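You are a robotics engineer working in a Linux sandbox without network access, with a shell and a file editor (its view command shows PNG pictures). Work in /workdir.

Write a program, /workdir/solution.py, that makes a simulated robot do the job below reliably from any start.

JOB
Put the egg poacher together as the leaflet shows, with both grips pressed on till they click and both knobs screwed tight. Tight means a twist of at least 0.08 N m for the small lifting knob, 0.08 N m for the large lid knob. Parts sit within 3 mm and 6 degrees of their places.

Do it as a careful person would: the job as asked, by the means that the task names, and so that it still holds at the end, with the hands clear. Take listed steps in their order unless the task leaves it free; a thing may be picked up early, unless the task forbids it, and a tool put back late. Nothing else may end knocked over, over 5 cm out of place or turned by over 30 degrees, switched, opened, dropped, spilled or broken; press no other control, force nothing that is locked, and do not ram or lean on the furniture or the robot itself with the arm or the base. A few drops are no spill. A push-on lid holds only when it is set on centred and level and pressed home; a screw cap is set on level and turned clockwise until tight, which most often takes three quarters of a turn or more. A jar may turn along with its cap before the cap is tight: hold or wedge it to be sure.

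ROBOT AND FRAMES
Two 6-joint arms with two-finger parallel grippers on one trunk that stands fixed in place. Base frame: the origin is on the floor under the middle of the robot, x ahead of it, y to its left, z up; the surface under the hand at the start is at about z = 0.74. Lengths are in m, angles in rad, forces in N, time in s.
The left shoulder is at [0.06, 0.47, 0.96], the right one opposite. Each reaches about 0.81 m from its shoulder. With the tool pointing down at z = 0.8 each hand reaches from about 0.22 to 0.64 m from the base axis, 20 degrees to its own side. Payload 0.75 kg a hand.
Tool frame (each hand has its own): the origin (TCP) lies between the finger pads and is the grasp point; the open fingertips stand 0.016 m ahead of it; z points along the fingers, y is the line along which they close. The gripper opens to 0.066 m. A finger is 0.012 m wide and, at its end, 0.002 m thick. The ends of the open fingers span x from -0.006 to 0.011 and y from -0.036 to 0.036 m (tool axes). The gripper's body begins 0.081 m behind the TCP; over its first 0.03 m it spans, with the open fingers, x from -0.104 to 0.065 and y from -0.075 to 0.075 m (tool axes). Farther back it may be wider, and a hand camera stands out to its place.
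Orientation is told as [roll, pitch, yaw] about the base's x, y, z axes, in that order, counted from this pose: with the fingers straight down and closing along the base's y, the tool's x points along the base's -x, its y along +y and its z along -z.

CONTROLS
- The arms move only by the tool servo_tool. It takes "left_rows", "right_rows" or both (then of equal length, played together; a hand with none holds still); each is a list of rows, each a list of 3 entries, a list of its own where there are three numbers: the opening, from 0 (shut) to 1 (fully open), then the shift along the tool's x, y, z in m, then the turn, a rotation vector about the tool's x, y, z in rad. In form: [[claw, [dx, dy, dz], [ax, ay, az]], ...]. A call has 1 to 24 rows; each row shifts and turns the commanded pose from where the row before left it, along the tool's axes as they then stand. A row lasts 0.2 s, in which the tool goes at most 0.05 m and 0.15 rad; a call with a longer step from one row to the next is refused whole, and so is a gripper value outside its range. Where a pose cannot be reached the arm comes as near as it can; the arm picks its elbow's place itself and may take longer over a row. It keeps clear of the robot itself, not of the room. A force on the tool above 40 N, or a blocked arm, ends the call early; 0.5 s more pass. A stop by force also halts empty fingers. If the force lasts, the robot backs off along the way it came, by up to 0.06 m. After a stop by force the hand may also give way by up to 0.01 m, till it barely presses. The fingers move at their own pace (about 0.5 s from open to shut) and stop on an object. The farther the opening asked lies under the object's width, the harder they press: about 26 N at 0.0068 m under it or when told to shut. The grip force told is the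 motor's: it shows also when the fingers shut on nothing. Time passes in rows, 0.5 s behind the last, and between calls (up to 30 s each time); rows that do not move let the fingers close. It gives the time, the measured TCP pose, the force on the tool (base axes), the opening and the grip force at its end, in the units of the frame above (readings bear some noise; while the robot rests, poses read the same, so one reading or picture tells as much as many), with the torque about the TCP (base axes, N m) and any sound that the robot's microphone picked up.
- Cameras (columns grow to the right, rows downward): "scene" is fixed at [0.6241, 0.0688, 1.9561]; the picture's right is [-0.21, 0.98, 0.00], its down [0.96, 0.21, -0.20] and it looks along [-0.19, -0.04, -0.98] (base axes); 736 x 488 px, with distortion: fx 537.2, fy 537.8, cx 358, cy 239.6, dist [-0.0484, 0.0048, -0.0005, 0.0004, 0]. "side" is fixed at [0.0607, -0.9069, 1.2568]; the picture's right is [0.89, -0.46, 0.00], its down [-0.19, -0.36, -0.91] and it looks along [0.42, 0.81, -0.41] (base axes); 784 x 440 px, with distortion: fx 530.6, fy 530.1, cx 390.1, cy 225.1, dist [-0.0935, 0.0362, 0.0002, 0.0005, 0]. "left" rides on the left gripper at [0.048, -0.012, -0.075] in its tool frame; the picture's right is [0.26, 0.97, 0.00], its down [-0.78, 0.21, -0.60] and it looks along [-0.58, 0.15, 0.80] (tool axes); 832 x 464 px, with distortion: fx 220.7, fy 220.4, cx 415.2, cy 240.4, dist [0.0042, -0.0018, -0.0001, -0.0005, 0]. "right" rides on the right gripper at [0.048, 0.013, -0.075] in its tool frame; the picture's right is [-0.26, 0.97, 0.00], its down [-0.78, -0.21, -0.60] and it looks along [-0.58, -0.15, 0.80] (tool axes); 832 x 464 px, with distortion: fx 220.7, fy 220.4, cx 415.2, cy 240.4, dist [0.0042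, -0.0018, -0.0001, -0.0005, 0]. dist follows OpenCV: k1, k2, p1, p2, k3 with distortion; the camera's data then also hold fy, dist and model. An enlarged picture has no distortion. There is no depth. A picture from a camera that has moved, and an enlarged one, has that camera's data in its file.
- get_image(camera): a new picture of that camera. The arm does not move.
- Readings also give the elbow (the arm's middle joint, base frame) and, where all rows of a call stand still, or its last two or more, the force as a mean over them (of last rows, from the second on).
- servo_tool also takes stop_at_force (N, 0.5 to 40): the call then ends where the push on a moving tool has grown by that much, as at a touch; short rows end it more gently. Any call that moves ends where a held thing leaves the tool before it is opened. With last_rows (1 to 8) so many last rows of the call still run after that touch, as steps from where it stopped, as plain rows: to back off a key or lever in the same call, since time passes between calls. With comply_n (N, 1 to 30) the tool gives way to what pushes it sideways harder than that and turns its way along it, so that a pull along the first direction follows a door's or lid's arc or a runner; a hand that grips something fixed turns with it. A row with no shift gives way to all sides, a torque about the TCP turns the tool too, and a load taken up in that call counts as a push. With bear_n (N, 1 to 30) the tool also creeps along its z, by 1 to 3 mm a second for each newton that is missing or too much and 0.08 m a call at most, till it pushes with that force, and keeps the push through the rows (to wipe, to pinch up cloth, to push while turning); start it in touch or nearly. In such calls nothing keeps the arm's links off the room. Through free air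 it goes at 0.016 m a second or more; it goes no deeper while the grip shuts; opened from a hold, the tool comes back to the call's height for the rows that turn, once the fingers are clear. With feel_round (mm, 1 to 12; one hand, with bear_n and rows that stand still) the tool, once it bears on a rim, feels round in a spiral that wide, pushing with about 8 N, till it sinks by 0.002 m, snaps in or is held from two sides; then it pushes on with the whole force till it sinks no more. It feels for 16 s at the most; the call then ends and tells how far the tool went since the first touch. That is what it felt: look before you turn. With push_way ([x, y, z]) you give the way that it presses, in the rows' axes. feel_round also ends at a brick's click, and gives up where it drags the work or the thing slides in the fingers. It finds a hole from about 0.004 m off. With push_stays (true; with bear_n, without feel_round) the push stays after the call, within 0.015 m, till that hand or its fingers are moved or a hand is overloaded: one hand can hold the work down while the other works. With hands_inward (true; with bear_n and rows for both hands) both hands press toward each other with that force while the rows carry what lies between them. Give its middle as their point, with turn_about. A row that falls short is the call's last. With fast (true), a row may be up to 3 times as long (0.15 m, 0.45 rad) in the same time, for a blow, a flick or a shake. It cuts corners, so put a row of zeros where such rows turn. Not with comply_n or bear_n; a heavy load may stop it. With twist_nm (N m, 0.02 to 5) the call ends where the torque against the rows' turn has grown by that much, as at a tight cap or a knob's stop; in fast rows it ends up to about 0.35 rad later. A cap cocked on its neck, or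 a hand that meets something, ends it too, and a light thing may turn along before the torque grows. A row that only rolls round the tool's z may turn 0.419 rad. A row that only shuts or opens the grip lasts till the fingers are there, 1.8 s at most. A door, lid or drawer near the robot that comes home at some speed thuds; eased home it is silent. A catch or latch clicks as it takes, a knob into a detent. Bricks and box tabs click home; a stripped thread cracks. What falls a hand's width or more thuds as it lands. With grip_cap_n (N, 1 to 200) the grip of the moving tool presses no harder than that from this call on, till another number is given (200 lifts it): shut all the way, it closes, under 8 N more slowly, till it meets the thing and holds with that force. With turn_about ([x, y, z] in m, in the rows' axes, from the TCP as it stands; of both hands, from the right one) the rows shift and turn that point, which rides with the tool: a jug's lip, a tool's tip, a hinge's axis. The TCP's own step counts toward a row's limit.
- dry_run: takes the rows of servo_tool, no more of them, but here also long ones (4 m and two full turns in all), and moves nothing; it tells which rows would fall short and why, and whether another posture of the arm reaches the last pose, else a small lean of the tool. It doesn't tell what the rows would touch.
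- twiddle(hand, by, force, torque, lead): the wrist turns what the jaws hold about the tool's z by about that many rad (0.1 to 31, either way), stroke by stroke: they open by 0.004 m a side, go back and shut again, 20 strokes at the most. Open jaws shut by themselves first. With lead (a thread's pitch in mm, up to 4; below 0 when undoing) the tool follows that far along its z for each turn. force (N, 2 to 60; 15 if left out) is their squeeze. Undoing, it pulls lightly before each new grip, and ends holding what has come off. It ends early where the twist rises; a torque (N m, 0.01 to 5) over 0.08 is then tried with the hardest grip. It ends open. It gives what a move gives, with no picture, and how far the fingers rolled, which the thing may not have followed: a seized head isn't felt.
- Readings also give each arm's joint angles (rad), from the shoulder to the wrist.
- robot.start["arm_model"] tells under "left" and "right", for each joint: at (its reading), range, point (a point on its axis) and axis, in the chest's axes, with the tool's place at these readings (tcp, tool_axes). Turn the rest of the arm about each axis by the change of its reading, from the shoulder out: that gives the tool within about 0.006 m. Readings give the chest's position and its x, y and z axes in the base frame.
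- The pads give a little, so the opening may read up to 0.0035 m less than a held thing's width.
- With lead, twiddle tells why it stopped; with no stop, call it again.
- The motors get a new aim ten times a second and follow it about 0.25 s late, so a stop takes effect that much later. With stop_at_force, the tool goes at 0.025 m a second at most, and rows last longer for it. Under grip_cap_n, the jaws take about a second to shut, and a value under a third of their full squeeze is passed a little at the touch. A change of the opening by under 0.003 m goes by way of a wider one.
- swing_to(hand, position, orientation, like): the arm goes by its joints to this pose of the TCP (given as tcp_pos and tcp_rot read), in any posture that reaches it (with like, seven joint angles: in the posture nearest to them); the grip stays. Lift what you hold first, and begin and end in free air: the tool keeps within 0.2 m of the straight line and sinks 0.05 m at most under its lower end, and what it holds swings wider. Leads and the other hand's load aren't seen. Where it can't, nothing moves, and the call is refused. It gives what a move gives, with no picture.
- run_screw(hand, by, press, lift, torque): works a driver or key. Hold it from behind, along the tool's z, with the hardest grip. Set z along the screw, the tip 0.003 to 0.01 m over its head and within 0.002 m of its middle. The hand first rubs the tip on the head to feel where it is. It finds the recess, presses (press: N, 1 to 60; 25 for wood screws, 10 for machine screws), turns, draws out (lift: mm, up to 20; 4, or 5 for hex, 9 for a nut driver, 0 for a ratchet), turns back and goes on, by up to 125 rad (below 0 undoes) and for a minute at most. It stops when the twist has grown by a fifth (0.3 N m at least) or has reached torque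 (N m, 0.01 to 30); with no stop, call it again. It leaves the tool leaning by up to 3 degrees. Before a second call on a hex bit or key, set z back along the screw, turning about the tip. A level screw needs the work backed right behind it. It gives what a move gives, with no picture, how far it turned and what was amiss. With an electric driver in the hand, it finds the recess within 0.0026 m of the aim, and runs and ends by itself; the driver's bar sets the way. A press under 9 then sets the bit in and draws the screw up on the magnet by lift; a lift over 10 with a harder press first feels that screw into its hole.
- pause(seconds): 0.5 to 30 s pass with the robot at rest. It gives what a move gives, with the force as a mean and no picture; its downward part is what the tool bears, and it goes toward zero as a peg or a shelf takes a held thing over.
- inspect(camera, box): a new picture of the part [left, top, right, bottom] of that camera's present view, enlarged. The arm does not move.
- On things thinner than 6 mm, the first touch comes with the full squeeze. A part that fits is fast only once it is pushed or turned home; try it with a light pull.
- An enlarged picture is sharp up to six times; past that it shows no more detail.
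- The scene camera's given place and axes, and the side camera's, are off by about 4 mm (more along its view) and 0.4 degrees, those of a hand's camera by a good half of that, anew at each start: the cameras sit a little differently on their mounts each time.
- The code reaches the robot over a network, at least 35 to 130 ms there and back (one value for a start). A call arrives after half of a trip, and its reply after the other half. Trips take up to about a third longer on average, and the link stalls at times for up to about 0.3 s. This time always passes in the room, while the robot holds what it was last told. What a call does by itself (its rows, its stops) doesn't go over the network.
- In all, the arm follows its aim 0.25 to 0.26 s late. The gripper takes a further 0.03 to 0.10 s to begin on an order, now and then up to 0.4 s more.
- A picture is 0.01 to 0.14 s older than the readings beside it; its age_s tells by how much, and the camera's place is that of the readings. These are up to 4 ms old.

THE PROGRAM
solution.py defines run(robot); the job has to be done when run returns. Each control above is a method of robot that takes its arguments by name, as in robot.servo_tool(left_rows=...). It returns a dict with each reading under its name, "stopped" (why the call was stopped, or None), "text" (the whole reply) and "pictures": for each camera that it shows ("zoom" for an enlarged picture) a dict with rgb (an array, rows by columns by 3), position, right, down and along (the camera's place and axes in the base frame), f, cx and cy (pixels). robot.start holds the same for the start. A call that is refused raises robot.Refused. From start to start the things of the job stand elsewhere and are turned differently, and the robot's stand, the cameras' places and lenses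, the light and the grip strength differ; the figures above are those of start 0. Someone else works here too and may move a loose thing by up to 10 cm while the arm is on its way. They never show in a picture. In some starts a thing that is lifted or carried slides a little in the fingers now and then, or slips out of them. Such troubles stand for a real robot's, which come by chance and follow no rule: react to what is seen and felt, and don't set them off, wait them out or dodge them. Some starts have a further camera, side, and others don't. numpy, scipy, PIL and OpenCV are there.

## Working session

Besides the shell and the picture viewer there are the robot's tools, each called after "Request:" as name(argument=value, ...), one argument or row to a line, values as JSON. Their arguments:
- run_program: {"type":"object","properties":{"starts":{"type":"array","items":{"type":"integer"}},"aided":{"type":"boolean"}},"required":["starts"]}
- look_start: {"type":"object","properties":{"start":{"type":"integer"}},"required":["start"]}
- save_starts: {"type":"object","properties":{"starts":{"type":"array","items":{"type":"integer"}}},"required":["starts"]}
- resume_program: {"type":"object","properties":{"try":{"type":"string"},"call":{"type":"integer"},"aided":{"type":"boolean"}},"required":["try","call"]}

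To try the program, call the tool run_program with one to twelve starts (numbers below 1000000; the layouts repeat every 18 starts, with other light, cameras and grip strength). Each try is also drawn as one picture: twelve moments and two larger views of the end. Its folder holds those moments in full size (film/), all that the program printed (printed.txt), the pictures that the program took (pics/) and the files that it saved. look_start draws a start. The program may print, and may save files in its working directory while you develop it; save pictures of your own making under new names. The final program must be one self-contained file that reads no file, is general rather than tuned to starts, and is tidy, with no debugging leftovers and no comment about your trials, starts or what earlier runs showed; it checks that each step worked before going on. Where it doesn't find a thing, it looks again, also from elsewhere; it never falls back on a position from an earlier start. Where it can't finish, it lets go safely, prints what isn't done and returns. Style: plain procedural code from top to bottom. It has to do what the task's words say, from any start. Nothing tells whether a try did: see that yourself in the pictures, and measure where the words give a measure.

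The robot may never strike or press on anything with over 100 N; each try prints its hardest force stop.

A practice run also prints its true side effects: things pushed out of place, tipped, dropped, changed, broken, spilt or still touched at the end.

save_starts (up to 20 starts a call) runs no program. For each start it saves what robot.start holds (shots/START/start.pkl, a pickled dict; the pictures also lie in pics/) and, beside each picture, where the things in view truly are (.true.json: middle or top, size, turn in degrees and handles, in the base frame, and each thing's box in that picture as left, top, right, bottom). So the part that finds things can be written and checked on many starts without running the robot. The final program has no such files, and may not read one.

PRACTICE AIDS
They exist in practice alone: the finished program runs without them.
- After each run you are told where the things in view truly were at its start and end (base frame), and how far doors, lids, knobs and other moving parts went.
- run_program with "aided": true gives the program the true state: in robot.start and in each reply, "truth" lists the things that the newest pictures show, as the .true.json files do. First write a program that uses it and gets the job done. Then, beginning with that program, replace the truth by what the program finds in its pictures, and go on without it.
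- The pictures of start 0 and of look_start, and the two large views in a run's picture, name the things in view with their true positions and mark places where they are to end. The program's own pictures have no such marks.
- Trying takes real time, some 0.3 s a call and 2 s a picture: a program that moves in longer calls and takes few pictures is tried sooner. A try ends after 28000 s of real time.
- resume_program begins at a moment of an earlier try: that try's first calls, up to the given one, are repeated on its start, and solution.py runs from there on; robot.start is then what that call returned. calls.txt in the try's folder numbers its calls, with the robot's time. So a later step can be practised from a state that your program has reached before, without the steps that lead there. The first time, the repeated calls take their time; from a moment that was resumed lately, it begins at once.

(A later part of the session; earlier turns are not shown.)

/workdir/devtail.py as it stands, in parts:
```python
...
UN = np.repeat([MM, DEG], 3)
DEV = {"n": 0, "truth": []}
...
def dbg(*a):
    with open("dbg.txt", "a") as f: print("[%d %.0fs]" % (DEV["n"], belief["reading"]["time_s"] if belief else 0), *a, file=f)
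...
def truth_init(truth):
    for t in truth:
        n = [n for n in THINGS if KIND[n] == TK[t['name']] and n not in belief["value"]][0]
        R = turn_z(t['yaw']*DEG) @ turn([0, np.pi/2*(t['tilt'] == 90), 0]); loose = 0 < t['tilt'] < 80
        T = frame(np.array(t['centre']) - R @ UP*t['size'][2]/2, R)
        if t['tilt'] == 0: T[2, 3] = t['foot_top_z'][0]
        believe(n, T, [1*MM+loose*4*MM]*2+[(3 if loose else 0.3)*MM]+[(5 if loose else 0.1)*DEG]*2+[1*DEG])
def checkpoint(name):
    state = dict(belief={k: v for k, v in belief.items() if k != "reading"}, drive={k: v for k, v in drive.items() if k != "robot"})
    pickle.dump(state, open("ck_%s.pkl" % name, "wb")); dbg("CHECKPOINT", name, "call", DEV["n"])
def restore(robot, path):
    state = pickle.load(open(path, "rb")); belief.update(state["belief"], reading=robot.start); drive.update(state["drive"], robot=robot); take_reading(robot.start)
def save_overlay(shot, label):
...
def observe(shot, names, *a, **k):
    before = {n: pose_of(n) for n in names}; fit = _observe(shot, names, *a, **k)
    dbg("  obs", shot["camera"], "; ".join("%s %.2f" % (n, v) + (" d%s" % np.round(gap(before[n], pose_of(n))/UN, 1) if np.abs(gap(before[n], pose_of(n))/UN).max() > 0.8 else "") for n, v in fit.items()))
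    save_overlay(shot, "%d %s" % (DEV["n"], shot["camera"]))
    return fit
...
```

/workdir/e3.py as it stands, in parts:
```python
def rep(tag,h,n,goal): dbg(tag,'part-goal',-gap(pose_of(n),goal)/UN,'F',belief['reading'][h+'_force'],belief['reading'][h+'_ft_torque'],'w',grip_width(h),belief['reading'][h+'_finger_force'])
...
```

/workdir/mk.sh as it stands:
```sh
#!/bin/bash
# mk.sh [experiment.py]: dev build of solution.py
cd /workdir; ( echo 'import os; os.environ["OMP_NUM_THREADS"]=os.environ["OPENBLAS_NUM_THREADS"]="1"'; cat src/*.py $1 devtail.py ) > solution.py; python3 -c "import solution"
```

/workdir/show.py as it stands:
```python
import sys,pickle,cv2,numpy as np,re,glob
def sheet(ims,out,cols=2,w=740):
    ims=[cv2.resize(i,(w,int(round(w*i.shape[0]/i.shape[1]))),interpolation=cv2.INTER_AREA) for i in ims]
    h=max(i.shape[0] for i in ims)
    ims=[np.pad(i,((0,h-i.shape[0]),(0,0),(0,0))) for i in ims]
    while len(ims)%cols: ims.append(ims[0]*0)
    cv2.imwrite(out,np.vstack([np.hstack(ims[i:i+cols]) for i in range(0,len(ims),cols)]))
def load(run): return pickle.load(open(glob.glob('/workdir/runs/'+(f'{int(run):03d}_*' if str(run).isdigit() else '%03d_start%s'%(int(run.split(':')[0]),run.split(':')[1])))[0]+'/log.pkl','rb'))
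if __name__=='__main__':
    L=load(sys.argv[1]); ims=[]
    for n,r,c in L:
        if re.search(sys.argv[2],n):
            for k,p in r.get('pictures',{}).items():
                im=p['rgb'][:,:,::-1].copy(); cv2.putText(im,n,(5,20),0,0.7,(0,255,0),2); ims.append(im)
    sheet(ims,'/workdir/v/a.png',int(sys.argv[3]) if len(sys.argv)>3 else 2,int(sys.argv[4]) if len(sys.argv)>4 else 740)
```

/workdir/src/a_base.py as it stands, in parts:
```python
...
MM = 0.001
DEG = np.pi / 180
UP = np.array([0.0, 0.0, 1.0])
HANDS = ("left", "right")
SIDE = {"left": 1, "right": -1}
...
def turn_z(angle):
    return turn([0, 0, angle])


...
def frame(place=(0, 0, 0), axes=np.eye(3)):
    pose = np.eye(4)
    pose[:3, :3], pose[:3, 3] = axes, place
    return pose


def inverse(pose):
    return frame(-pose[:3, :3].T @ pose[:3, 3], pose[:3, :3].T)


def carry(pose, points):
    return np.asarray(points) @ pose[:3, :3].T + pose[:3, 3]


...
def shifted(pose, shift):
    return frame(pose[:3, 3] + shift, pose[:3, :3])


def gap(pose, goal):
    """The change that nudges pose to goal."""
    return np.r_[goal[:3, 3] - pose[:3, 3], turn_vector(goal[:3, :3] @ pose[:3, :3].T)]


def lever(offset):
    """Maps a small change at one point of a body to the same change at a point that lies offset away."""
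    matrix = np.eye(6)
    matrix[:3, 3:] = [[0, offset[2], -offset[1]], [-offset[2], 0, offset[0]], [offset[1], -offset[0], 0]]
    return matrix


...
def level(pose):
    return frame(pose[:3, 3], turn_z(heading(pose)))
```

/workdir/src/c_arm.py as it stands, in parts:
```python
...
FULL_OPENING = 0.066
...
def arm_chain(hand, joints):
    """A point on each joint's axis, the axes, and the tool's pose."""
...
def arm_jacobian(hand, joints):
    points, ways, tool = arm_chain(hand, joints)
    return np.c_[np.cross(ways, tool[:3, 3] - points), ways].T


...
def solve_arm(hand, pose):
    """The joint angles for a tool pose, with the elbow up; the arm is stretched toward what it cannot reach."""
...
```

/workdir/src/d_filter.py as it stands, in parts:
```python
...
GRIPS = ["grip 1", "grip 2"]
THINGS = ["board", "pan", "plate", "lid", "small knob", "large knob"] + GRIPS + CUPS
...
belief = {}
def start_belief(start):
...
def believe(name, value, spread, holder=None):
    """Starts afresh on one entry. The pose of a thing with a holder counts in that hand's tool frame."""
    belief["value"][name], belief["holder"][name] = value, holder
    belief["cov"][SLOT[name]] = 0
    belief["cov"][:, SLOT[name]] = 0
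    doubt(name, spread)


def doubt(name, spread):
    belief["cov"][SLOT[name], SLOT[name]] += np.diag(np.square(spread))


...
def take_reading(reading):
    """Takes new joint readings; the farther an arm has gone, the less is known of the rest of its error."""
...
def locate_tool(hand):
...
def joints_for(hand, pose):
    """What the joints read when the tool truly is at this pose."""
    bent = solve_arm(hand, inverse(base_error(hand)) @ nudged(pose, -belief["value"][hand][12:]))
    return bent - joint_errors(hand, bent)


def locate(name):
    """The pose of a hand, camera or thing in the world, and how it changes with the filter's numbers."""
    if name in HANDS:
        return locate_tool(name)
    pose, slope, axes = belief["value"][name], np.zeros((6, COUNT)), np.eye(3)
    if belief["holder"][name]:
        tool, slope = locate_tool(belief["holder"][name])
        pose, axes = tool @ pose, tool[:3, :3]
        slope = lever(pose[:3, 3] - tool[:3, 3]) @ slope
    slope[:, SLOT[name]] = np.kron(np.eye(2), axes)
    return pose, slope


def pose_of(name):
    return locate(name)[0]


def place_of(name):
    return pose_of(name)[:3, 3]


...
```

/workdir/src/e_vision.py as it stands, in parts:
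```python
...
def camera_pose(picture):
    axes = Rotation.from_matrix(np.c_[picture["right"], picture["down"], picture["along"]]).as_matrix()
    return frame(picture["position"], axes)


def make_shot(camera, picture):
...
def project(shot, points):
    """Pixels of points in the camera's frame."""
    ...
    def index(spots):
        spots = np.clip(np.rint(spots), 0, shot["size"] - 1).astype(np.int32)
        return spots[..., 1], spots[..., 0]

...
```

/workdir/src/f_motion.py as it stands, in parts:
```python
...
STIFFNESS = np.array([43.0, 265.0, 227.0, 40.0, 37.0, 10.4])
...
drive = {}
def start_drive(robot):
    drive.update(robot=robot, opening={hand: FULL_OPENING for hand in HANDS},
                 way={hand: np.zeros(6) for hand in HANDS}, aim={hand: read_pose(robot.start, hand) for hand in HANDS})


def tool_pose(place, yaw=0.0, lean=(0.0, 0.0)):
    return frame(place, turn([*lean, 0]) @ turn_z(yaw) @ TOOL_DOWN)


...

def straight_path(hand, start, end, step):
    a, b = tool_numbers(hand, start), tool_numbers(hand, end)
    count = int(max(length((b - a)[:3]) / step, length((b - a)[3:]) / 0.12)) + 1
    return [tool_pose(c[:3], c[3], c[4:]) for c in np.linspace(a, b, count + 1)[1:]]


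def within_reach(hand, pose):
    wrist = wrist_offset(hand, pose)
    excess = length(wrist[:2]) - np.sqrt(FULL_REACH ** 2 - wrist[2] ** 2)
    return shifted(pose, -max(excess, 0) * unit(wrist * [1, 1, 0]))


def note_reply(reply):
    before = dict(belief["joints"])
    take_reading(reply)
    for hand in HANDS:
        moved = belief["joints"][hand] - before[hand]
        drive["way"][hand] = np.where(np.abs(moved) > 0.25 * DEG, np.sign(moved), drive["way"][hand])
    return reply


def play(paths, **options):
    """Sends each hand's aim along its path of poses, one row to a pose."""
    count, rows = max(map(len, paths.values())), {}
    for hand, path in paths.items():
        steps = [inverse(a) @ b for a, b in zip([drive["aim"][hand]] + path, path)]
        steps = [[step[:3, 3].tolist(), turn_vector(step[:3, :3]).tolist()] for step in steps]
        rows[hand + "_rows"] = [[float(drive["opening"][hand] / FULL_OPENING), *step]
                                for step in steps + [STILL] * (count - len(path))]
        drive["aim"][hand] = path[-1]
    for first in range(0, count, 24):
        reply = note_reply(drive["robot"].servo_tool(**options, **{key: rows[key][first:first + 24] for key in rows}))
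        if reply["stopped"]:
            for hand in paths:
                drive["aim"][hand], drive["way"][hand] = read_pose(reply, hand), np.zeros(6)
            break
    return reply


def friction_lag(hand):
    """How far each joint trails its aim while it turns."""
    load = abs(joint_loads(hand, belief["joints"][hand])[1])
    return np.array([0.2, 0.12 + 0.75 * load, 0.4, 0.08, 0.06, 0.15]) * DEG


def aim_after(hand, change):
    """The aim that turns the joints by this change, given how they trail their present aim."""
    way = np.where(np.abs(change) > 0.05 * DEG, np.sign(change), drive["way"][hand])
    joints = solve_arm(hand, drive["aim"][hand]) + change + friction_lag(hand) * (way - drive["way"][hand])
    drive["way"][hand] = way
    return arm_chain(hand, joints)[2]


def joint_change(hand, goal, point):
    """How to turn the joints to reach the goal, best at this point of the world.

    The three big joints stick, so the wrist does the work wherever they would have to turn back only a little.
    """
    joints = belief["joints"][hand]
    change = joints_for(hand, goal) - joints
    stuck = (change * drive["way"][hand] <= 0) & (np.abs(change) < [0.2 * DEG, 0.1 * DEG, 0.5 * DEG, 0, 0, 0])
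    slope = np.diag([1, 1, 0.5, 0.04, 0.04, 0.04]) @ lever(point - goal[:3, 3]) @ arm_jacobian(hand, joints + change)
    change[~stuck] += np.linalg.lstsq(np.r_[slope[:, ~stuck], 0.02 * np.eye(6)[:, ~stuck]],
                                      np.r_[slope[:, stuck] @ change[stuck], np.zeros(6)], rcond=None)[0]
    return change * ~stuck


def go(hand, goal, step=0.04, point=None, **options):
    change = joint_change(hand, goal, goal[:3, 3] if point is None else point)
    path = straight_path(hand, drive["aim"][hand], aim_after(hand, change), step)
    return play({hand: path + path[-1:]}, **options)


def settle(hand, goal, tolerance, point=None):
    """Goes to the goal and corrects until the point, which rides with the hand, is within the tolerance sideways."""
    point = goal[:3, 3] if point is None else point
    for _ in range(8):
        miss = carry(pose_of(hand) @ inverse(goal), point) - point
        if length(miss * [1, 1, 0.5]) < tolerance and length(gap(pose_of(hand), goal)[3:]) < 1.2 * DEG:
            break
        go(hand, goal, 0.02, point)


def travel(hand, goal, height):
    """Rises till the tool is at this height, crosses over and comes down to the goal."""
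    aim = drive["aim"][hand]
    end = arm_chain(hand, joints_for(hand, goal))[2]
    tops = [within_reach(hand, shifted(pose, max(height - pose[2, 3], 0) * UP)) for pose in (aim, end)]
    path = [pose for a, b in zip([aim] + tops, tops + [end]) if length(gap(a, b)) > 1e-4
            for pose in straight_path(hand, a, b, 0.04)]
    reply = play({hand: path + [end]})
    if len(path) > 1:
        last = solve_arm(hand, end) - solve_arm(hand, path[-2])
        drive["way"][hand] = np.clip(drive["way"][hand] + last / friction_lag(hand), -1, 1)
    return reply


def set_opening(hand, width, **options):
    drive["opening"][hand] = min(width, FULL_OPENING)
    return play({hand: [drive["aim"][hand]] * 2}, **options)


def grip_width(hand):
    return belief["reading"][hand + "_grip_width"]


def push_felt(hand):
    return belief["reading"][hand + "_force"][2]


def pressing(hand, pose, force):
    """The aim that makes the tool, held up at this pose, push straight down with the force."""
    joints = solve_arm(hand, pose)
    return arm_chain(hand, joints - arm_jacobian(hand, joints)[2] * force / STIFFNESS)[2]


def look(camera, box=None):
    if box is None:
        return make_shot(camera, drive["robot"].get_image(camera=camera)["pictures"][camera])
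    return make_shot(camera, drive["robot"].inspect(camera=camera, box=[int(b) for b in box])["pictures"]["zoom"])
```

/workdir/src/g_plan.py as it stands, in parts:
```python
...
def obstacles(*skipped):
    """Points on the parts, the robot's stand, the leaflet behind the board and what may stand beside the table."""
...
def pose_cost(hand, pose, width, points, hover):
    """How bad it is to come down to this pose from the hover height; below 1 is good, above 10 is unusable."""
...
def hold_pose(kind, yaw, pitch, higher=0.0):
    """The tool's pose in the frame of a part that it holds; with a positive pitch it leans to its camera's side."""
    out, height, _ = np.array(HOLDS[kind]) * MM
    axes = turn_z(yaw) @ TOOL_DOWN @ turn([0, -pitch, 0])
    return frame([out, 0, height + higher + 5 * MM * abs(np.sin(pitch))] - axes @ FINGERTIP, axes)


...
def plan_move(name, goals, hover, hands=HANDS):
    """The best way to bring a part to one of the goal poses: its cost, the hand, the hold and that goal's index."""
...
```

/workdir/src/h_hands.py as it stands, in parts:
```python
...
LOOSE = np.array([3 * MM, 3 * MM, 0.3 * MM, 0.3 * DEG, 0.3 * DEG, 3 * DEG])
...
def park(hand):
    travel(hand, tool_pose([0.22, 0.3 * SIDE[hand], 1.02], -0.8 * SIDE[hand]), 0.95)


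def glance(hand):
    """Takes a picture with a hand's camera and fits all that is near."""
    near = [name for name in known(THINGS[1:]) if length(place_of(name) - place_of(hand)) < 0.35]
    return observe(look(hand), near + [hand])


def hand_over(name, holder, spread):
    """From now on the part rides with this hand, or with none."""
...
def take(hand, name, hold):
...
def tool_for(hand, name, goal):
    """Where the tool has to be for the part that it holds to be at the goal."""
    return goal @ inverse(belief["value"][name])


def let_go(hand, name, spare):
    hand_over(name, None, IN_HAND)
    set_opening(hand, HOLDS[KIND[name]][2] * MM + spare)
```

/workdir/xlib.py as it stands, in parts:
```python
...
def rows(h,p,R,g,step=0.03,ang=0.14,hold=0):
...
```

```bash
cd /workdir && cat > d.sh <<'E'
#!/bin/bash
# d.sh RUN : compact debug log
sed -E 's/ +/ /g; s/\[ /[/g; s/ \]/]/g; s/ camera//; s/(cup|grip) ([0-9])/\1\2/g' /workdir/runs/$1*/dbg.txt
E
chmod +x d.sh; ./d.sh 007 | cut -c1-250; cat > pics.py <<'E'
import sys,glob,cv2,re
from show import sheet
fs=sorted(f for f in glob.glob('/workdir/runs/%s*/%s/*.*g'%(sys.argv[1],sys.argv[2])) if re.search(sys.argv[3],f.split('/')[-1]))
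ims=[]
for f in fs:
    im=cv2.imread(f); cv2.putText(im,f.split('/')[-1][:-4],(5,22),0,0.8,(0,255,0),2); ims.append(im)
print(len(fs)); sheet(ims,'/workdir/v/a.png',int(sys.argv[4]),int(sys.argv[5]))
E
python3 pics.py 007 pics zoom 4 400
```

```text
[0 0s] obs left pan 0.82; plate 0.92; lid 0.11; small knob 0.71; large knob 0.82; grip1 0.87; cup1 0.87; cup2 0.88; cup3 0.86; cup4 0.90; cup5 0.94; cup6 0.50; left 0.93 d[2.3 5.1 -0.1 2.3 -0.3 3.]
[0 0s] obs right pan 0.82; plate 1.00; lid 0.73 d[-2.5 1. 0.9 -3.2 2.2 -0.]; small knob 0.72; large knob 0.90; grip2 0.98; cup2 0.87; cup3 0.95; cup4 0.95; cup5 0.96; cup6 0.95; right 0.96 d[2. -0.2 -1.3 -1.9 -1.6 2.6]
[4 8s] obs left pan 0.91; plate 0.91; grip1 0.90; cup1 0.95; cup2 0.96; left 0.98 d[1.5 -2.7 0.3 -0. 0. -0.]
[6 14s] obs left pan 0.86; small knob 0.75; large knob 0.71; cup2 0.99; cup3 0.98; cup4 0.86; left 0.97
[9 21s] obs right lid 0.52 d[-0.8 2.4 -3. 3.3 1.1 -0.2]; grip2 0.95; cup5 1.00; cup6 0.99; right 0.92
[11 26s] obs right pan 0.80; lid 0.44; small knob 0.68; large knob 0.68; cup4 0.94; cup5 0.93; cup6 0.91; right 0.95 d[0.3 -0.3 -1.1 -0. 0.1 0.1]
[12 30s] grip1 0.15003129475436425 left
[14 33s] obs left plate 0.92; grip1 1.00; cup1 0.91; cup2 0.64; cup3 0.86; left 0.95
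[16 34s] obs left plate 0.95; grip1 0.91; cup2 0.94; left 0.96
[21 39s] obs left plate 0.98; grip1 0.84; cup2 0.86; left 0.88
[21 39s] inhand [0.21 -0.02 -0.4 0.03 0.7 -0.04] 0.0252
[24 47s] obs left pan 0.70; plate 0.93; grip1 0.98; cup3 0.92; left 0.81
[26 48s] obs left pan 0.68; plate 0.96; grip1 0.98; cup3 0.94; left 0.80
[30 53s] above part-goal [0.25 0.29 14.24 0.02 -0.53 -0.09] F [2.9, -2.1, -3.0] [-0.04, -0.04, 0.04] w 0.0252 25.8
[30 53s] CHECKPOINT 1 call 30
[32 56s] z12 part-goal [0.85 -2.22 13.65 -0.62 -0.7 -0.34] F [0.0, -0.1, 1.5] [0.05, 0.06, 0.0] w 0.0252 26.1
[34 57s] F3 part-goal [-0.93 -0.71 10.38 -0.2 -0.22 -0.25] F [1.1, -0.5, 2.3] [0.05, -0.03, -0.03] w 0.0252 26.2
[35 58s] F6 part-goal [-0.7 -0.36 10.1 -0.09 -0.29 -0.23] F [1.5, -1.0, 3.1] [0.03, -0.05, -0.07] w 0.0252 26.1
[36 59s] F9 part-goal [-2.49 0.85 3.52 0.39 0.25 -0.2] F [3.0, -0.4, 2.0] [0.03, 0.0, 0.0] w 0.0252 25.5
[37 60s] F12 part-goal [-5.09 1.59 -0.07 0.65 0.8 -0.09] F [1.4, -1.2, 2.8] [-0.09, -0.11, 0.0] w 0.0252 26.2
[38 60s] >> servo_tool None ['heard: snap']
[38 62s] F15 part-goal [-5.84 1.85 -1.18 0.72 1.14 0.04] F [1.2, 0.4, 5.6] [-0.11, -0.34, 0.04] w 0.0252 26.2
[39 63s] F18 part-goal [-5.94 1.86 -1.28 0.72 1.14 0.04] F [4.0, -2.9, 9.6] [-0.06, -0.1, 0.09] w 0.0252 26.2
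[40 64s] F21 part-goal [-6. 1.87 -1.38 0.72 1.25 0.04] F [3.9, -2.9, 12.2] [-0.1, -0.18, 0.15] w 0.0252 26.2
[41 65s] F24 part-goal [-6.11 1.97 -1.48 0.72 1.25 0.04] F [4.1, -2.0, 14.5] [-0.09, -0.17, 0.0] w 0.0252 25.7
[42 66s] F27 part-goal [-6.08 1.98 -1.48 0.72 1.19 0.1] F [6.7, -3.3, 16.5] [-0.22, -0.17, 0.0] w 0.0252 25.8
[43 68s] F30 part-goal [-6.29 2.08 -1.58 0.72 1.19 0.1] F [6.7, -2.5, 19.0] [-0.25, -0.43, 0.06] w 0.0252 26.0
[45 71s] eased part-goal [-6.85 2.36 -1.18 0.8 1.58 0.36] F [-4.9, 3.0, 1.7] [0.07, -0.29, -0.01] w 0.0252 26.0
[48 74s] obs left pan 0.42 d[2.4 -0.9 0. -0.1 -0.1 0.1]; plate 0.91; small knob 0.43; grip1 0.98; cup2 0.71; cup3 0.94; left 0.87
[48 74s] left part-goal [-8.84 3.18 -1.51 1.62 1.23 0.32] F [1.6, -1.8, -2.0] [-0.01, 0.01, 0.06] w 0.0343 0.1
[50 79s] grip2 0.2863117403588764 right
[52 82s] obs right lid 0.59; grip2 1.00; cup4 0.33; cup5 0.67; cup6 0.99; right 0.99
[54 84s] obs right lid 0.48; grip2 1.00; cup5 0.50; cup6 0.93; right 0.99
[59 89s] obs right lid 0.63; grip2 0.94; cup5 0.91; cup6 0.95; right 0.86
[59 89s] inhand [-0.29 0.11 -0.5 -0.14 -0.43 -0.31] 0.0249
[62 96s] obs right pan 0.37; lid 0.52; grip1 1.00 d[0.2 -0.4 -0.4 -1.5 -0.8 0.1]; grip2 0.98; cup4 0.98; right 0.90
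[64 98s] obs right pan 0.50; lid 0.58; grip1 1.00; grip2 0.97; cup4 0.80; right 0.92
[65 100s] above part-goal [-0.18 -0.2 13.86 -0.21 -0.02 -0.05] F [1.1, 1.6, 2.0] [-0.03, 0.04, 0.01] w 0.0249 26.1
[65 100s] CHECKPOINT 2 call 65
[67 101s] z12 part-goal [-0.4 -0.1 12.26 -0.2 -0.02 -0.04] F [0.2, 0.4, 1.7] [-0.02, 0.04, 0.05] w 0.0249 26.3
[68 102s] z10 part-goal [0.55 1.08 10.97 0.16 -0.33 0.] F [1.3, 1.5, 1.6] [-0.06, 0.0, 0.06] w 0.0249 25.9
[69 103s] z8 part-goal [0.32 1.98 9.72 0.04 -0.55 0.14] F [1.5, 1.9, 3.5] [-0.03, -0.05, 0.13] w 0.0249 26.3
[70 105s] z6 part-goal [-2.21 0.71 4.7 -0.29 0.11 0.23] F [0.3, 2.1, 2.3] [-0.01, -0.03, 0.02] w 0.0249 25.9
[71 106s] z4 part-goal [-2.31 0.87 2.53 -0.06 0.28 0.2] F [-1.0, 0.4, 1.9] [0.0, -0.04, 0.04] w 0.0249 25.9
[72 107s] z2 part-goal [-1.72 0.64 0.61 0.1 0.21 0.16] F [-2.5, -0.2, 1.9] [-0.03, 0.06, 0.08] w 0.0249 25.7
[73 108s] z0 part-goal [0.15 0.51 0.42 0.07 -0.3 0.3] F [-1.2, 2.0, 2.6] [-0.05, 0.09, 0.14] w 0.0249 26.2
[74 109s] z-2 part-goal [0.14 0.49 0.02 0.07 -0.3 0.18] F [-2.1, -0.8, 2.8] [-0.06, -0.02, 0.2] w 0.0249 25.9
[76 111s] F3 part-goal [0.1 0.67 -0.22 0.29 -0.26 0.21] F [-1.9, 0.7, 6.6] [-0.11, -0.01, 0.22] w 0.0249 26.2
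[77 111s] >> servo_tool None ['heard: snap']
[77 112s] F6 part-goal [-0.45 0.51 -1.44 0.19 -0.13 0.17] F [-0.5, 2.7, 9.5] [-0.33, 0.18, 0.14] w 0.0249 26.1
[78 113s] F9 part-goal [-0.44 0.49 -1.53 0.2 -0.14 0.05] F [-0.7, 0.7, 11.2] [-0.23, 0.07, 0.12] w 0.0253 26.0
[79 114s] F12 part-goal [-0.48 0.42 -1.65 0.1 -0.02 0.] F [-1.2, 2.1, 14.7] [-0.16, -0.11, 0.15] w 0.0253 26.1
[80 116s] F15 part-goal [-0.48 0.36 -1.63 -0.01 -0.02 -0.04] F [0.2, 2.1, 15.6] [-0.03, -0.31, 0.11] w 0.0253 26.1
[81 117s] F18 part-goal [-0.57 0.32 -1.72 -0. -0.03 -0.33] F [2.5, 3.7, 18.4] [0.08, -0.11, 0.27] w 0.0253 25.8
[82 118s] F21 part-goal [-0.72 0.25 -1.86 0.11 0.08 -0.29] F [2.8, 3.4, 22.9] [-0.02, -0.3, 0.08] w 0.0253 26.1
[83 119s] F24 part-goal [-0.73 0.15 -1.96 0.11 0.08 -0.29] F [4.2, 5.5, 24.5] [0.03, -0.25, 0.05] w 0.0253 25.7
[84 120s] F27 part-goal [-1.03 -0.39 -2.42 0.25 0.35 -0.66] F [2.3, 3.8, 25.3] [0.14, -0.45, 0.1] w 0.0253 25.8
[85 122s] F30 part-goal [-1.43 -1.35 -3.18 0.27 0.63 -0.9] F [2.4, 4.4, 26.5] [0.19, -0.44, 0.05] w 0.0253 26.1
[87 127s] eased part-goal [-2.08 0.09 -2.22 0.44 0.73 -0.85] F [0.3, 0.5, 0.9] [-0.56, -0.03, -0.24] w 0.0253 25.5
[90 129s] obs right pan 0.80 d[-1.3 -0.1 -0.1 -0.2 0.1 -0.1]; lid 0.55; large knob 0.62; grip1 0.50; grip2 0.99 d[0.4 0.3 1.2 1. -0.5 -0.6]; cup4 0.91; cup5 0.83; right 0.95
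[90 129s] left part-goal [-0.28 0.27 -1.5 1.72 0.12 -1.39] F [-0.7, -0.3, -3.1] [0.0, -0.05, -0.06] w 0.0341 0.1
[92 135s] CHECKPOINT grips call 92
[92 135s] END real 266 cpu 6
8
```

View /workdir/v/a.png

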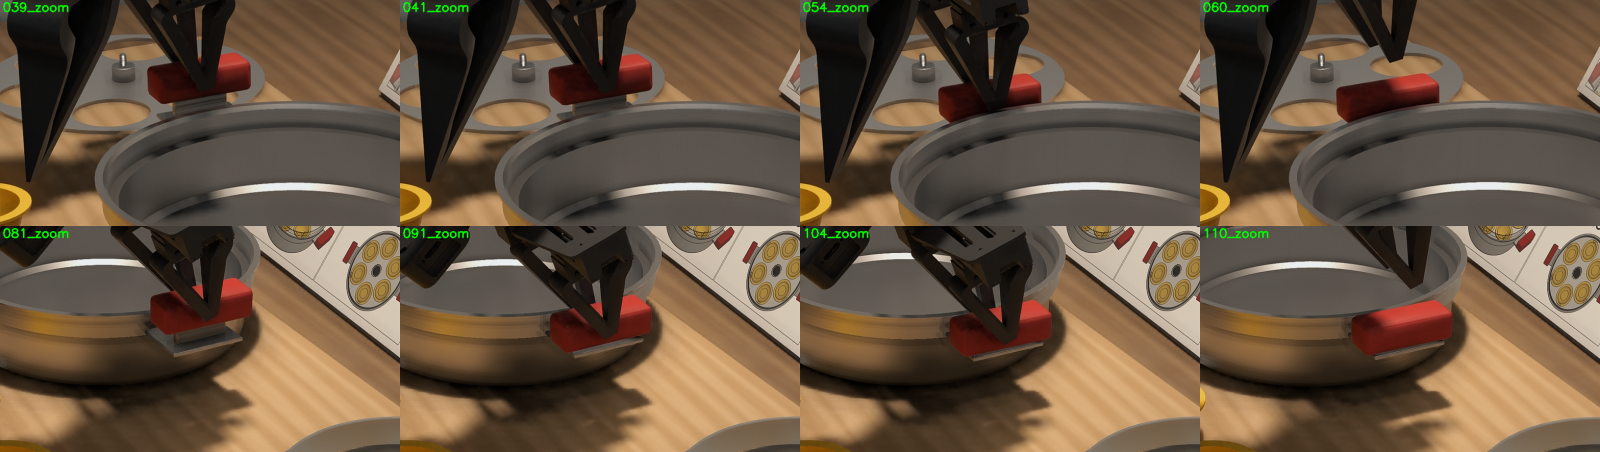

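```bash
cd /workdir
python3 - <<'E'
import re
s=open('src/d_filter.py').read()
s=s.replace('''        tool, slope = locate_tool(belief["holder"][name])
        pose, axes = tool @ pose, tool[:3, :3]
        slope = lever(pose[:3, 3] - tool[:3, 3]) @ slope''','''        holder, slope = locate(belief["holder"][name])
        pose, axes = holder @ pose, holder[:3, :3]
        slope = lever(pose[:3, 3] - holder[:3, 3]) @ slope''')
s=s.replace("counts in that hand's tool frame","counts in that hand's or part's frame")
open('src/d_filter.py','w').write(s)
s=open('src/f_motion.py').read()
a=s.index('def aim_after'); b=s.index('def joint_change')
s=s[:a]+'''def pressing_lag(hand, joints, force):
    """How far each joint trails its aim while the tool pushes straight down with this force."""
    return -arm_jacobian(hand, joints)[2] * force / STIFFNESS


def follow(hand, track, force=0.0, **options):
    """Leads the joints along a track, aiming past it by what their weight, friction and the wanted push take up."""
    joints, way, friction, path = belief["joints"][hand], drive["way"][hand], friction_lag(hand), []
    if not drive["touching"][hand]:
        drive["sag"][hand] = solve_arm(hand, drive["aim"][hand]) - joints - friction * way
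    for before, after in zip([joints] + track, track):
        way = np.clip(way + (after - before) / (0.04 * DEG), -1, 1)
        aim = arm_chain(hand, after + drive["sag"][hand] + friction * way + pressing_lag(hand, after, force))[2]
        path += straight_path(hand, path[-1] if path else drive["aim"][hand], aim, 0.048, 0.14)
    drive["way"][hand] = way
    return play({hand: path + path[-1:]}, **options)


'''+s[b:]
a=s.index('def go('); b=s.index('def settle')
s=s[:a]+'''def go(hand, goal, step=0.03, point=None, **options):
    joints = belief["joints"][hand]
    end = joints + joint_change(hand, goal, goal[:3, 3] if point is None else point)
    path = straight_path(hand, arm_chain(hand, joints)[2], arm_chain(hand, end)[2], step)
    return follow(hand, [solve_arm(hand, pose) for pose in path], **options)


'''+s[b:]
a=s.index('def travel('); b=s.index('def set_opening')
s=s[:a]+'''def travel(hand, goal, height):
    """Rises till the tool is at this height, crosses over and comes down to the goal."""
    tops = [within_reach(hand, shifted(pose, max(height - pose[2, 3], 0) * UP)) for pose in (pose_of(hand), goal)]
    return follow(hand, [joints_for(hand, pose) for start, end in zip([pose_of(hand)] + tops, tops + [goal])
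                         for pose in straight_path(hand, start, end, 0.035)])


'''+s[b:]
a=s.index('def pressing(');b=s.index('def look(')
s=s[:a]+s[b:]
s=s.replace('def straight_path(hand, start, end, step):','def straight_path(hand, start, end, step, turn_step=0.12):').replace('/ 0.12)) + 1','/ turn_step)) + 1')
s=s.replace('''    drive.update(robot=robot, opening={hand: FULL_OPENING for hand in HANDS},
                 way={hand: np.zeros(6) for hand in HANDS}, aim''','''    drive.update(robot=robot, opening=dict.fromkeys(HANDS, FULL_OPENING), touching=dict.fromkeys(HANDS, False), sag={},
                 way=dict.fromkeys(HANDS, np.zeros(6)), aim''')
a=s.index('def note_reply'); b=s.index('def play')
s=s[:a]+s[b:]
s=s.replace('''reply = note_reply(drive["robot"].servo_tool(**options, **{key: rows[key][first:first + 24] for key in rows}))''','''reply = drive["robot"].servo_tool(**options, **{key: rows[key][first:first + 24] for key in rows})
        take_reading(reply)''')
open('src/f_motion.py','w').write(s)
s=open('devtail.py').read()
s=s.replace('drive.update(state["drive"], robot=robot)','start_drive(robot); drive.update(state["drive"])')
s=s.replace('def checkpoint(','''def rep(tag,h,n,goal): dbg(tag,'d',np.round(gap(goal,pose_of(n))/UN,1),'F',belief['reading'][h+'_force'],belief['reading'][h+'_ft_torque'],'w',grip_width(h))
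def zoomat(cam,p,size):
    robot=drive['robot']
    if cam not in DEV: DEV[cam]=robot.get_image(camera=cam)['pictures'][cam]
    pic=DEV[cam]; sh=make_shot('scene',pic); q=carry(inverse(camera_pose(pic)),p); c=project(sh,q); r=size/q[2]*sh['focal'][0]*np.array([1.5,1])
    robot.inspect(camera=cam,box=[int(x) for x in np.r_[np.maximum(c-r,0),np.minimum(c+r,sh['size'])]])
def calibrate(robot):
    start_belief(robot.start); start_drive(robot); truth_init(robot.start['truth'])
    for h in HANDS: observe(make_shot(h,robot.start['pictures'][h]),THINGS[1:]+[h])
    for h in HANDS: park(h)
    for h in HANDS:
        for p,y in(([0.4,0.3,0.92],0.6),([0.42,0.2,0.9],-2.0)):
            travel(h,tool_pose(np.array(p)*[1,SIDE[h],1],y*SIDE[h]),0.9); glance(h)
        park(h)
def checkpoint(''')
open('devtail.py','w').write(s)
E
cat > e4.py <<'E'
def run(robot):
    restore(robot,'/workdir/runs/007_start0/ck_grips.pkl')
    for g in GRIPS:
        side=np.sign(carry(inverse(pose_of('pan')),place_of(g))[0]); believe(g,frame([side*0.1497,0,0.0505]),np.repeat([0.4*MM,0.3*DEG],3),'pan')
    doubt('pan',LOOSE)
    n='plate'; seats=[frame([0,0,0.0485],turn_z(a*DEG)) for a in range(0,360,60)]
    c,h,hold,i=plan_move(n,[pose_of('pan')@s for s in seats],0.03); dbg(n,c,h)
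    goal=lambda z=0: shifted(pose_of('pan')@seats[i],z*MM*UP)
    take(h,n,hold); dbg('inhand',gap(inverse(hold),belief['value'][n])/UN,grip_width(h)); zoomat('side',place_of(n),0.12)
    travel(h,tool_for(h,n,goal(40)),0.88); glance(h); rep('hover',h,n,goal())
    settle(h,tool_for(h,n,goal(22)),1*MM,goal(22)[:3,3]); glance(h); rep('above',h,n,goal())
    for z in(18,12,6,3,0,-2):
        go(h,tool_for(h,n,goal(z)),0.003,goal(z)[:3,3]); rep('z%d'%z,h,n,goal())
    zoomat('side',place_of(n),0.12)
    let_go(h,n,8*MM); hand_over(n,'pan',LOOSE/2); doubt('pan',LOOSE/2); go(h,shifted(pose_of(h),0.05*UP)); glance(h); rep('left',h,n,goal())
    checkpoint('plate')
    n='small knob'; seats=[frame([0,0,0.0152],turn_z(a*DEG)) for a in range(0,360,15)]
    global hold_choices
    hold_choices=lambda kind:[(hold_pose(kind,y*DEG,40*DEG),0) for y in range(0,360,15)]
    c,h,hold,i=plan_move(n,[pose_of('plate')@s for s in seats],0.03); dbg(n,c,h)
    ok=[k for k in range(24) if pose_cost(h,pose_of('plate')@seats[k]@hold,0.034,obstacles(n),0.02)<1.5]; dbg(i,ok)
    while (i+1)%24 in ok: i=(i+1)%24
    goal=lambda z=0: shifted(level(pose_of('plate'))@seats[i],z*MM*UP)
    take(h,n,hold); dbg('inhand',gap(inverse(hold),belief['value'][n])/UN,grip_width(h))
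    travel(h,tool_for(h,n,goal(35)),0.88); glance(h); rep('hover',h,n,goal())
    settle(h,tool_for(h,n,goal(15)),1*MM,goal(15)[:3,3]); glance(h); rep('above',h,n,goal())
    settle(h,tool_for(h,n,goal(12)),0.6*MM,goal(12)[:3,3]); rep('above',h,n,goal()); zoomat('side',place_of(n),0.08)
    checkpoint('knob')
    for z in range(10,0,-1):
        go(h,tool_for(h,n,goal(z)),0.003,goal(z)[:3,3]); rep('z%d'%z,h,n,goal())
        if push_felt(h)>6: break
    zoomat('side',place_of(n),0.08); glance(h)
    checkpoint('touch')
E
./mk.sh e4.py
```

```text
(no output)
```

Request:
resume_program(
  try="007_start0",
  call=92,
  aided=true,
)

```text
start 0: the program ran to its end; ended at 218 s after 74 calls; force stops 0; side effects: poacher lifter is still touched; picture: runs/008_start0/film.png
truly, at the start (base frame, m): poaching pan middle [0.523, 0.033, 0.784], turned -91.0 degrees; cup plate middle [0.55, 0.397, 0.764], turned 91.0 degrees; poaching cup middle [0.343, 0.387, 0.776], turned 170.0 degrees; poaching cup middle [0.353, 0.25, 0.776], turned 89.0 degrees; poaching cup middle [0.351, 0.15, 0.776], turned 89.0 degrees; poaching cup middle [0.348, -0.08, 0.776], turned -91.0 degrees; poaching cup middle [0.347, -0.18, 0.776], turned -91.0 degrees; poaching cup middle [0.309, -0.289, 0.776], turned 94.0 degrees; poacher lid middle [0.576, -0.344, 0.786], turned -1.0 degrees; pan grip middle [0.324, 0.476, 0.763], turned -113.0 degrees; pan grip middle [0.317, -0.375, 0.763], turned -78.0 degrees; small lifting knob middle [0.326, 0.08, 0.765], turned 55.0 degrees; large lid knob middle [0.347, -0.001, 0.766], turned -91.0 degrees; long beech board middle [0.478, 0.033, 0.746], turned -91.0 degrees
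truly, at the end (base frame, m): poaching pan middle [0.524, 0.032, 0.784], turned -91.0 degrees; cup plate middle [0.526, 0.033, 0.811], turned 89.0 degrees; poaching cup middle [0.343, 0.387, 0.776], turned 170.0 degrees; poaching cup middle [0.353, 0.25, 0.776], turned 89.0 degrees; poaching cup middle [0.351, 0.15, 0.776], turned 89.0 degrees; poaching cup middle [0.348, -0.08, 0.776], turned -91.0 degrees; poaching cup middle [0.347, -0.18, 0.776], turned -91.0 degrees; poaching cup middle [0.309, -0.289, 0.776], turned 94.0 degrees; poacher lid middle [0.576, -0.344, 0.786], turned -1.0 degrees; pan grip middle [0.527, 0.182, 0.814], turned 88.0 degrees; pan grip middle [0.522, -0.118, 0.814], turned 88.0 degrees; small lifting knob middle [0.526, 0.033, 0.833], turned 74.0 degrees; large lid knob middle [0.347, -0.001, 0.766], turned -91.0 degrees; long beech board middle [0.478, 0.033, 0.746], turned -91.0 degrees; egg poacher leaflet middle [0.816, 0.087, 0.873], turned -94.0 degrees
```

```bash
cd /workdir && ./d.sh 008 | cut -c1-250; python3 pics.py 008 pics zoom 4 400; cp v/a.png v/b.png; python3 pics.py 008 ov . 3 530; python3 -c "
import cv2,numpy as np
a=cv2.imread('v/a.png');b=cv2.imread('v/b.png');cv2.imwrite('v/a.png',np.vstack([b[:,:1590],a]))"; tail -3 runs/008_start0/calls.txt | cut -c1-200
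```

```text
[0 135s] plate 0.5378807817321999 left
[3 143s] obs left plate 0.89; cup2 0.78; cup3 0.85; left 0.98
[5 145s] obs left plate 0.94; cup2 0.90; left 0.98
[17 157s] obs left plate 0.94; cup1 0.97; cup2 0.91; left 0.92
[17 157s] inhand [-0.05 0.08 -1.41 -0.32 -0.15 0.34] 0.018
[21 161s] obs left pan 0.94 d[0.4 1. -0.1 -0.4 -0.1 -0.1]; plate 0.88; grip2 0.95 d[0.2 1.2 1.3 -0.4 -0. -0.1]; cup4 0.96; cup5 0.90; left 0.89
[21 161s] hover d [1.5 -0.2 42.1 1. -0.3 -0.1] F [-2.0, 1.7, -1.0] [0.05, 0.05, -0.05] w 0.018
[24 164s] obs left pan 0.95; plate 0.89; grip2 1.00; cup4 0.86; cup5 0.93; left 0.87
[24 164s] above d [0.2 -0.3 22.7 -0.2 -0.2 0.] F [0.8, -0.7, -0.5] [0.06, 0.12, 0.0] w 0.018
[25 166s] z18 d [-0.6 0.2 19. -0.3 -0.4 0.1] F [-0.2, -0.8, 0.1] [0.05, 0.06, 0.03] w 0.018
[26 167s] z12 d [0.2 0. 11.8 0.1 0.3 -0.1] F [-6.3, 4.5, -0.9] [0.01, 0.05, -0.01] w 0.018
[27 168s] z6 d [0.2 0.1 5.5 -0. 0.2 0.1] F [-0.1, 0.5, 0.2] [0.05, 0.02, 0.02] w 0.018
[28 169s] z3 d [0.4 0. 3.6 -0.1 0.1 0.1] F [0.8, -0.8, 0.2] [0.08, 0.06, -0.01] w 0.018
[29 170s] z0 d [1. 0. 0.8 -0.2 0.1 0.1] F [0.2, -0.1, -0.9] [0.06, 0.07, 0.0] w 0.018
[30 171s] z-2 d [1. -0.2 -0.8 -0.5 -0.1 0.1] F [0.7, -1.5, 4.7] [0.14, 0.06, 0.03] w 0.018
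[34 174s] obs left pan 0.93; plate 0.81 d[-0.5 0.6 -0.3 0.9 0.2 -0.]; grip2 1.00 d[-0.2 -0.8 -0.6 0.3 -0.4 -0.3]; cup3 0.92; cup4 0.91; cup5 0.84; left 0.88
[34 174s] left d [0.9 1. -1.2 0.1 0.1 0.1] F [1.2, -0.6, -3.6] [-0.06, -0.07, -0.04] w 0.0273
[34 174s] CHECKPOINT plate call 34
[34 174s] small knob 0.16507299983897258 left
[34 174s] 18 [16, 17, 18, 19, 20, 21, 22, 23]
[36 180s] obs left pan 0.79; plate 0.77; small knob 0.95; large knob 0.88; cup1 0.93; cup2 0.87; cup3 0.87; cup4 0.88; cup5 0.63; left 0.94
[38 182s] obs left pan 0.68; plate 0.74; small knob 0.88; large knob 0.69; cup1 0.78; cup2 0.93; cup3 0.90; cup4 0.95; cup5 0.19; left 0.88
[45 189s] obs left pan 0.73; plate 0.62; small knob 0.95; large knob 0.69; cup1 0.86; cup2 0.95; cup3 0.89; cup4 0.95; cup5 0.19; left 0.90
[45 189s] inhand [-0.29 -0.08 -0.4 0.5 0.16 0.09] 0.025
[47 192s] obs left pan 0.90; plate 0.90; small knob 0.93; grip1 1.00 d[-0.5 0.2 0.9 0.1 -0. -0.]; grip2 1.00; left 0.93
[47 192s] hover d [-4.6 0.8 26.9 0.2 1.1 0.5] F [-5.1, 7.1, 0.6] [-0.02, -0.02, 0.0] w 0.025
[54 199s] obs left pan 0.94; plate 0.93; small knob 0.93; grip1 1.00; grip2 1.00; left 0.95
[54 199s] above d [-0.1 -0.5 15.1 -0.3 0.2 0.3] F [-5.2, 6.6, -0.1] [-0.02, -0.03, -0.02] w 0.025
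[62 208s] above d [2.2 -2.8 15.9 -1. -0.3 -0.3] F [6.1, -7.8, -0.5] [0.08, 0.05, 0.0] w 0.025
[63 208s] CHECKPOINT knob call 63
[64 209s] z10 d [-0. 0.1 10.8 -0.4 0.4 0.1] F [0.1, -0.4, 2.0] [0.02, 0.0, 0.06] w 0.025
[65 210s] z9 d [-0.5 0.2 8.8 -0.3 0.5 -0.] F [-1.4, -0.1, 1.8] [0.03, 0.04, 0.05] w 0.025
[66 211s] z8 d [-0.4 0.3 6. -0.1 0.4 -0.2] F [-2.0, 2.8, 1.9] [-0.16, -0.06, 0.02] w 0.025
[67 212s] z7 d [0.2 0.4 6. -0.1 0.2 -0.2] F [0.5, -3.4, -2.3] [-0.04, 0.0, -0.11] w 0.025
[68 213s] z6 d [-0.4 0.5 6. -0.1 0.3 -0.2] F [0.9, -0.9, -3.3] [-0.08, -0.09, -0.09] w 0.025
[69 214s] z5 d [0.1 0.3 5.8 -0.2 0.2 -0.1] F [-6.2, 5.9, 4.2] [0.11, 0.19, 0.01] w 0.025
[70 215s] z4 d [0.4 0.3 5.7 -0.1 -0. 0.] F [-4.7, 5.6, 3.7] [0.2, 0.27, 0.01] w 0.025
[71 216s] z3 d [0.9 -0.2 5.6 -0.3 -0.2 0.2] F [-5.7, 7.5, 4.4] [0.19, -0.16, -0.03] w 0.025
[72 217s] z2 d [1.7 -1.4 5.5 -0.3 -0.3 -0.2] F [-2.7, -1.4, 9.6] [0.25, 0.17, 0.16] w 0.025
[74 217s] obs left pan 0.85; plate 0.79; small knob 0.95 d[-0.8 1. 0.1 -0.1 -0.1 -0.]; grip1 1.00; grip2 1.00; left 0.96 d[-0.8 1.1 0.1 -0.1 -0.2 -0.1]
[74 217s] CHECKPOINT touch call 74
[74 217s] END real 160 cpu 6
4
12
164 217.4 s servo_tool
165 217.5 s inspect
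166 217.7 s get_image
```

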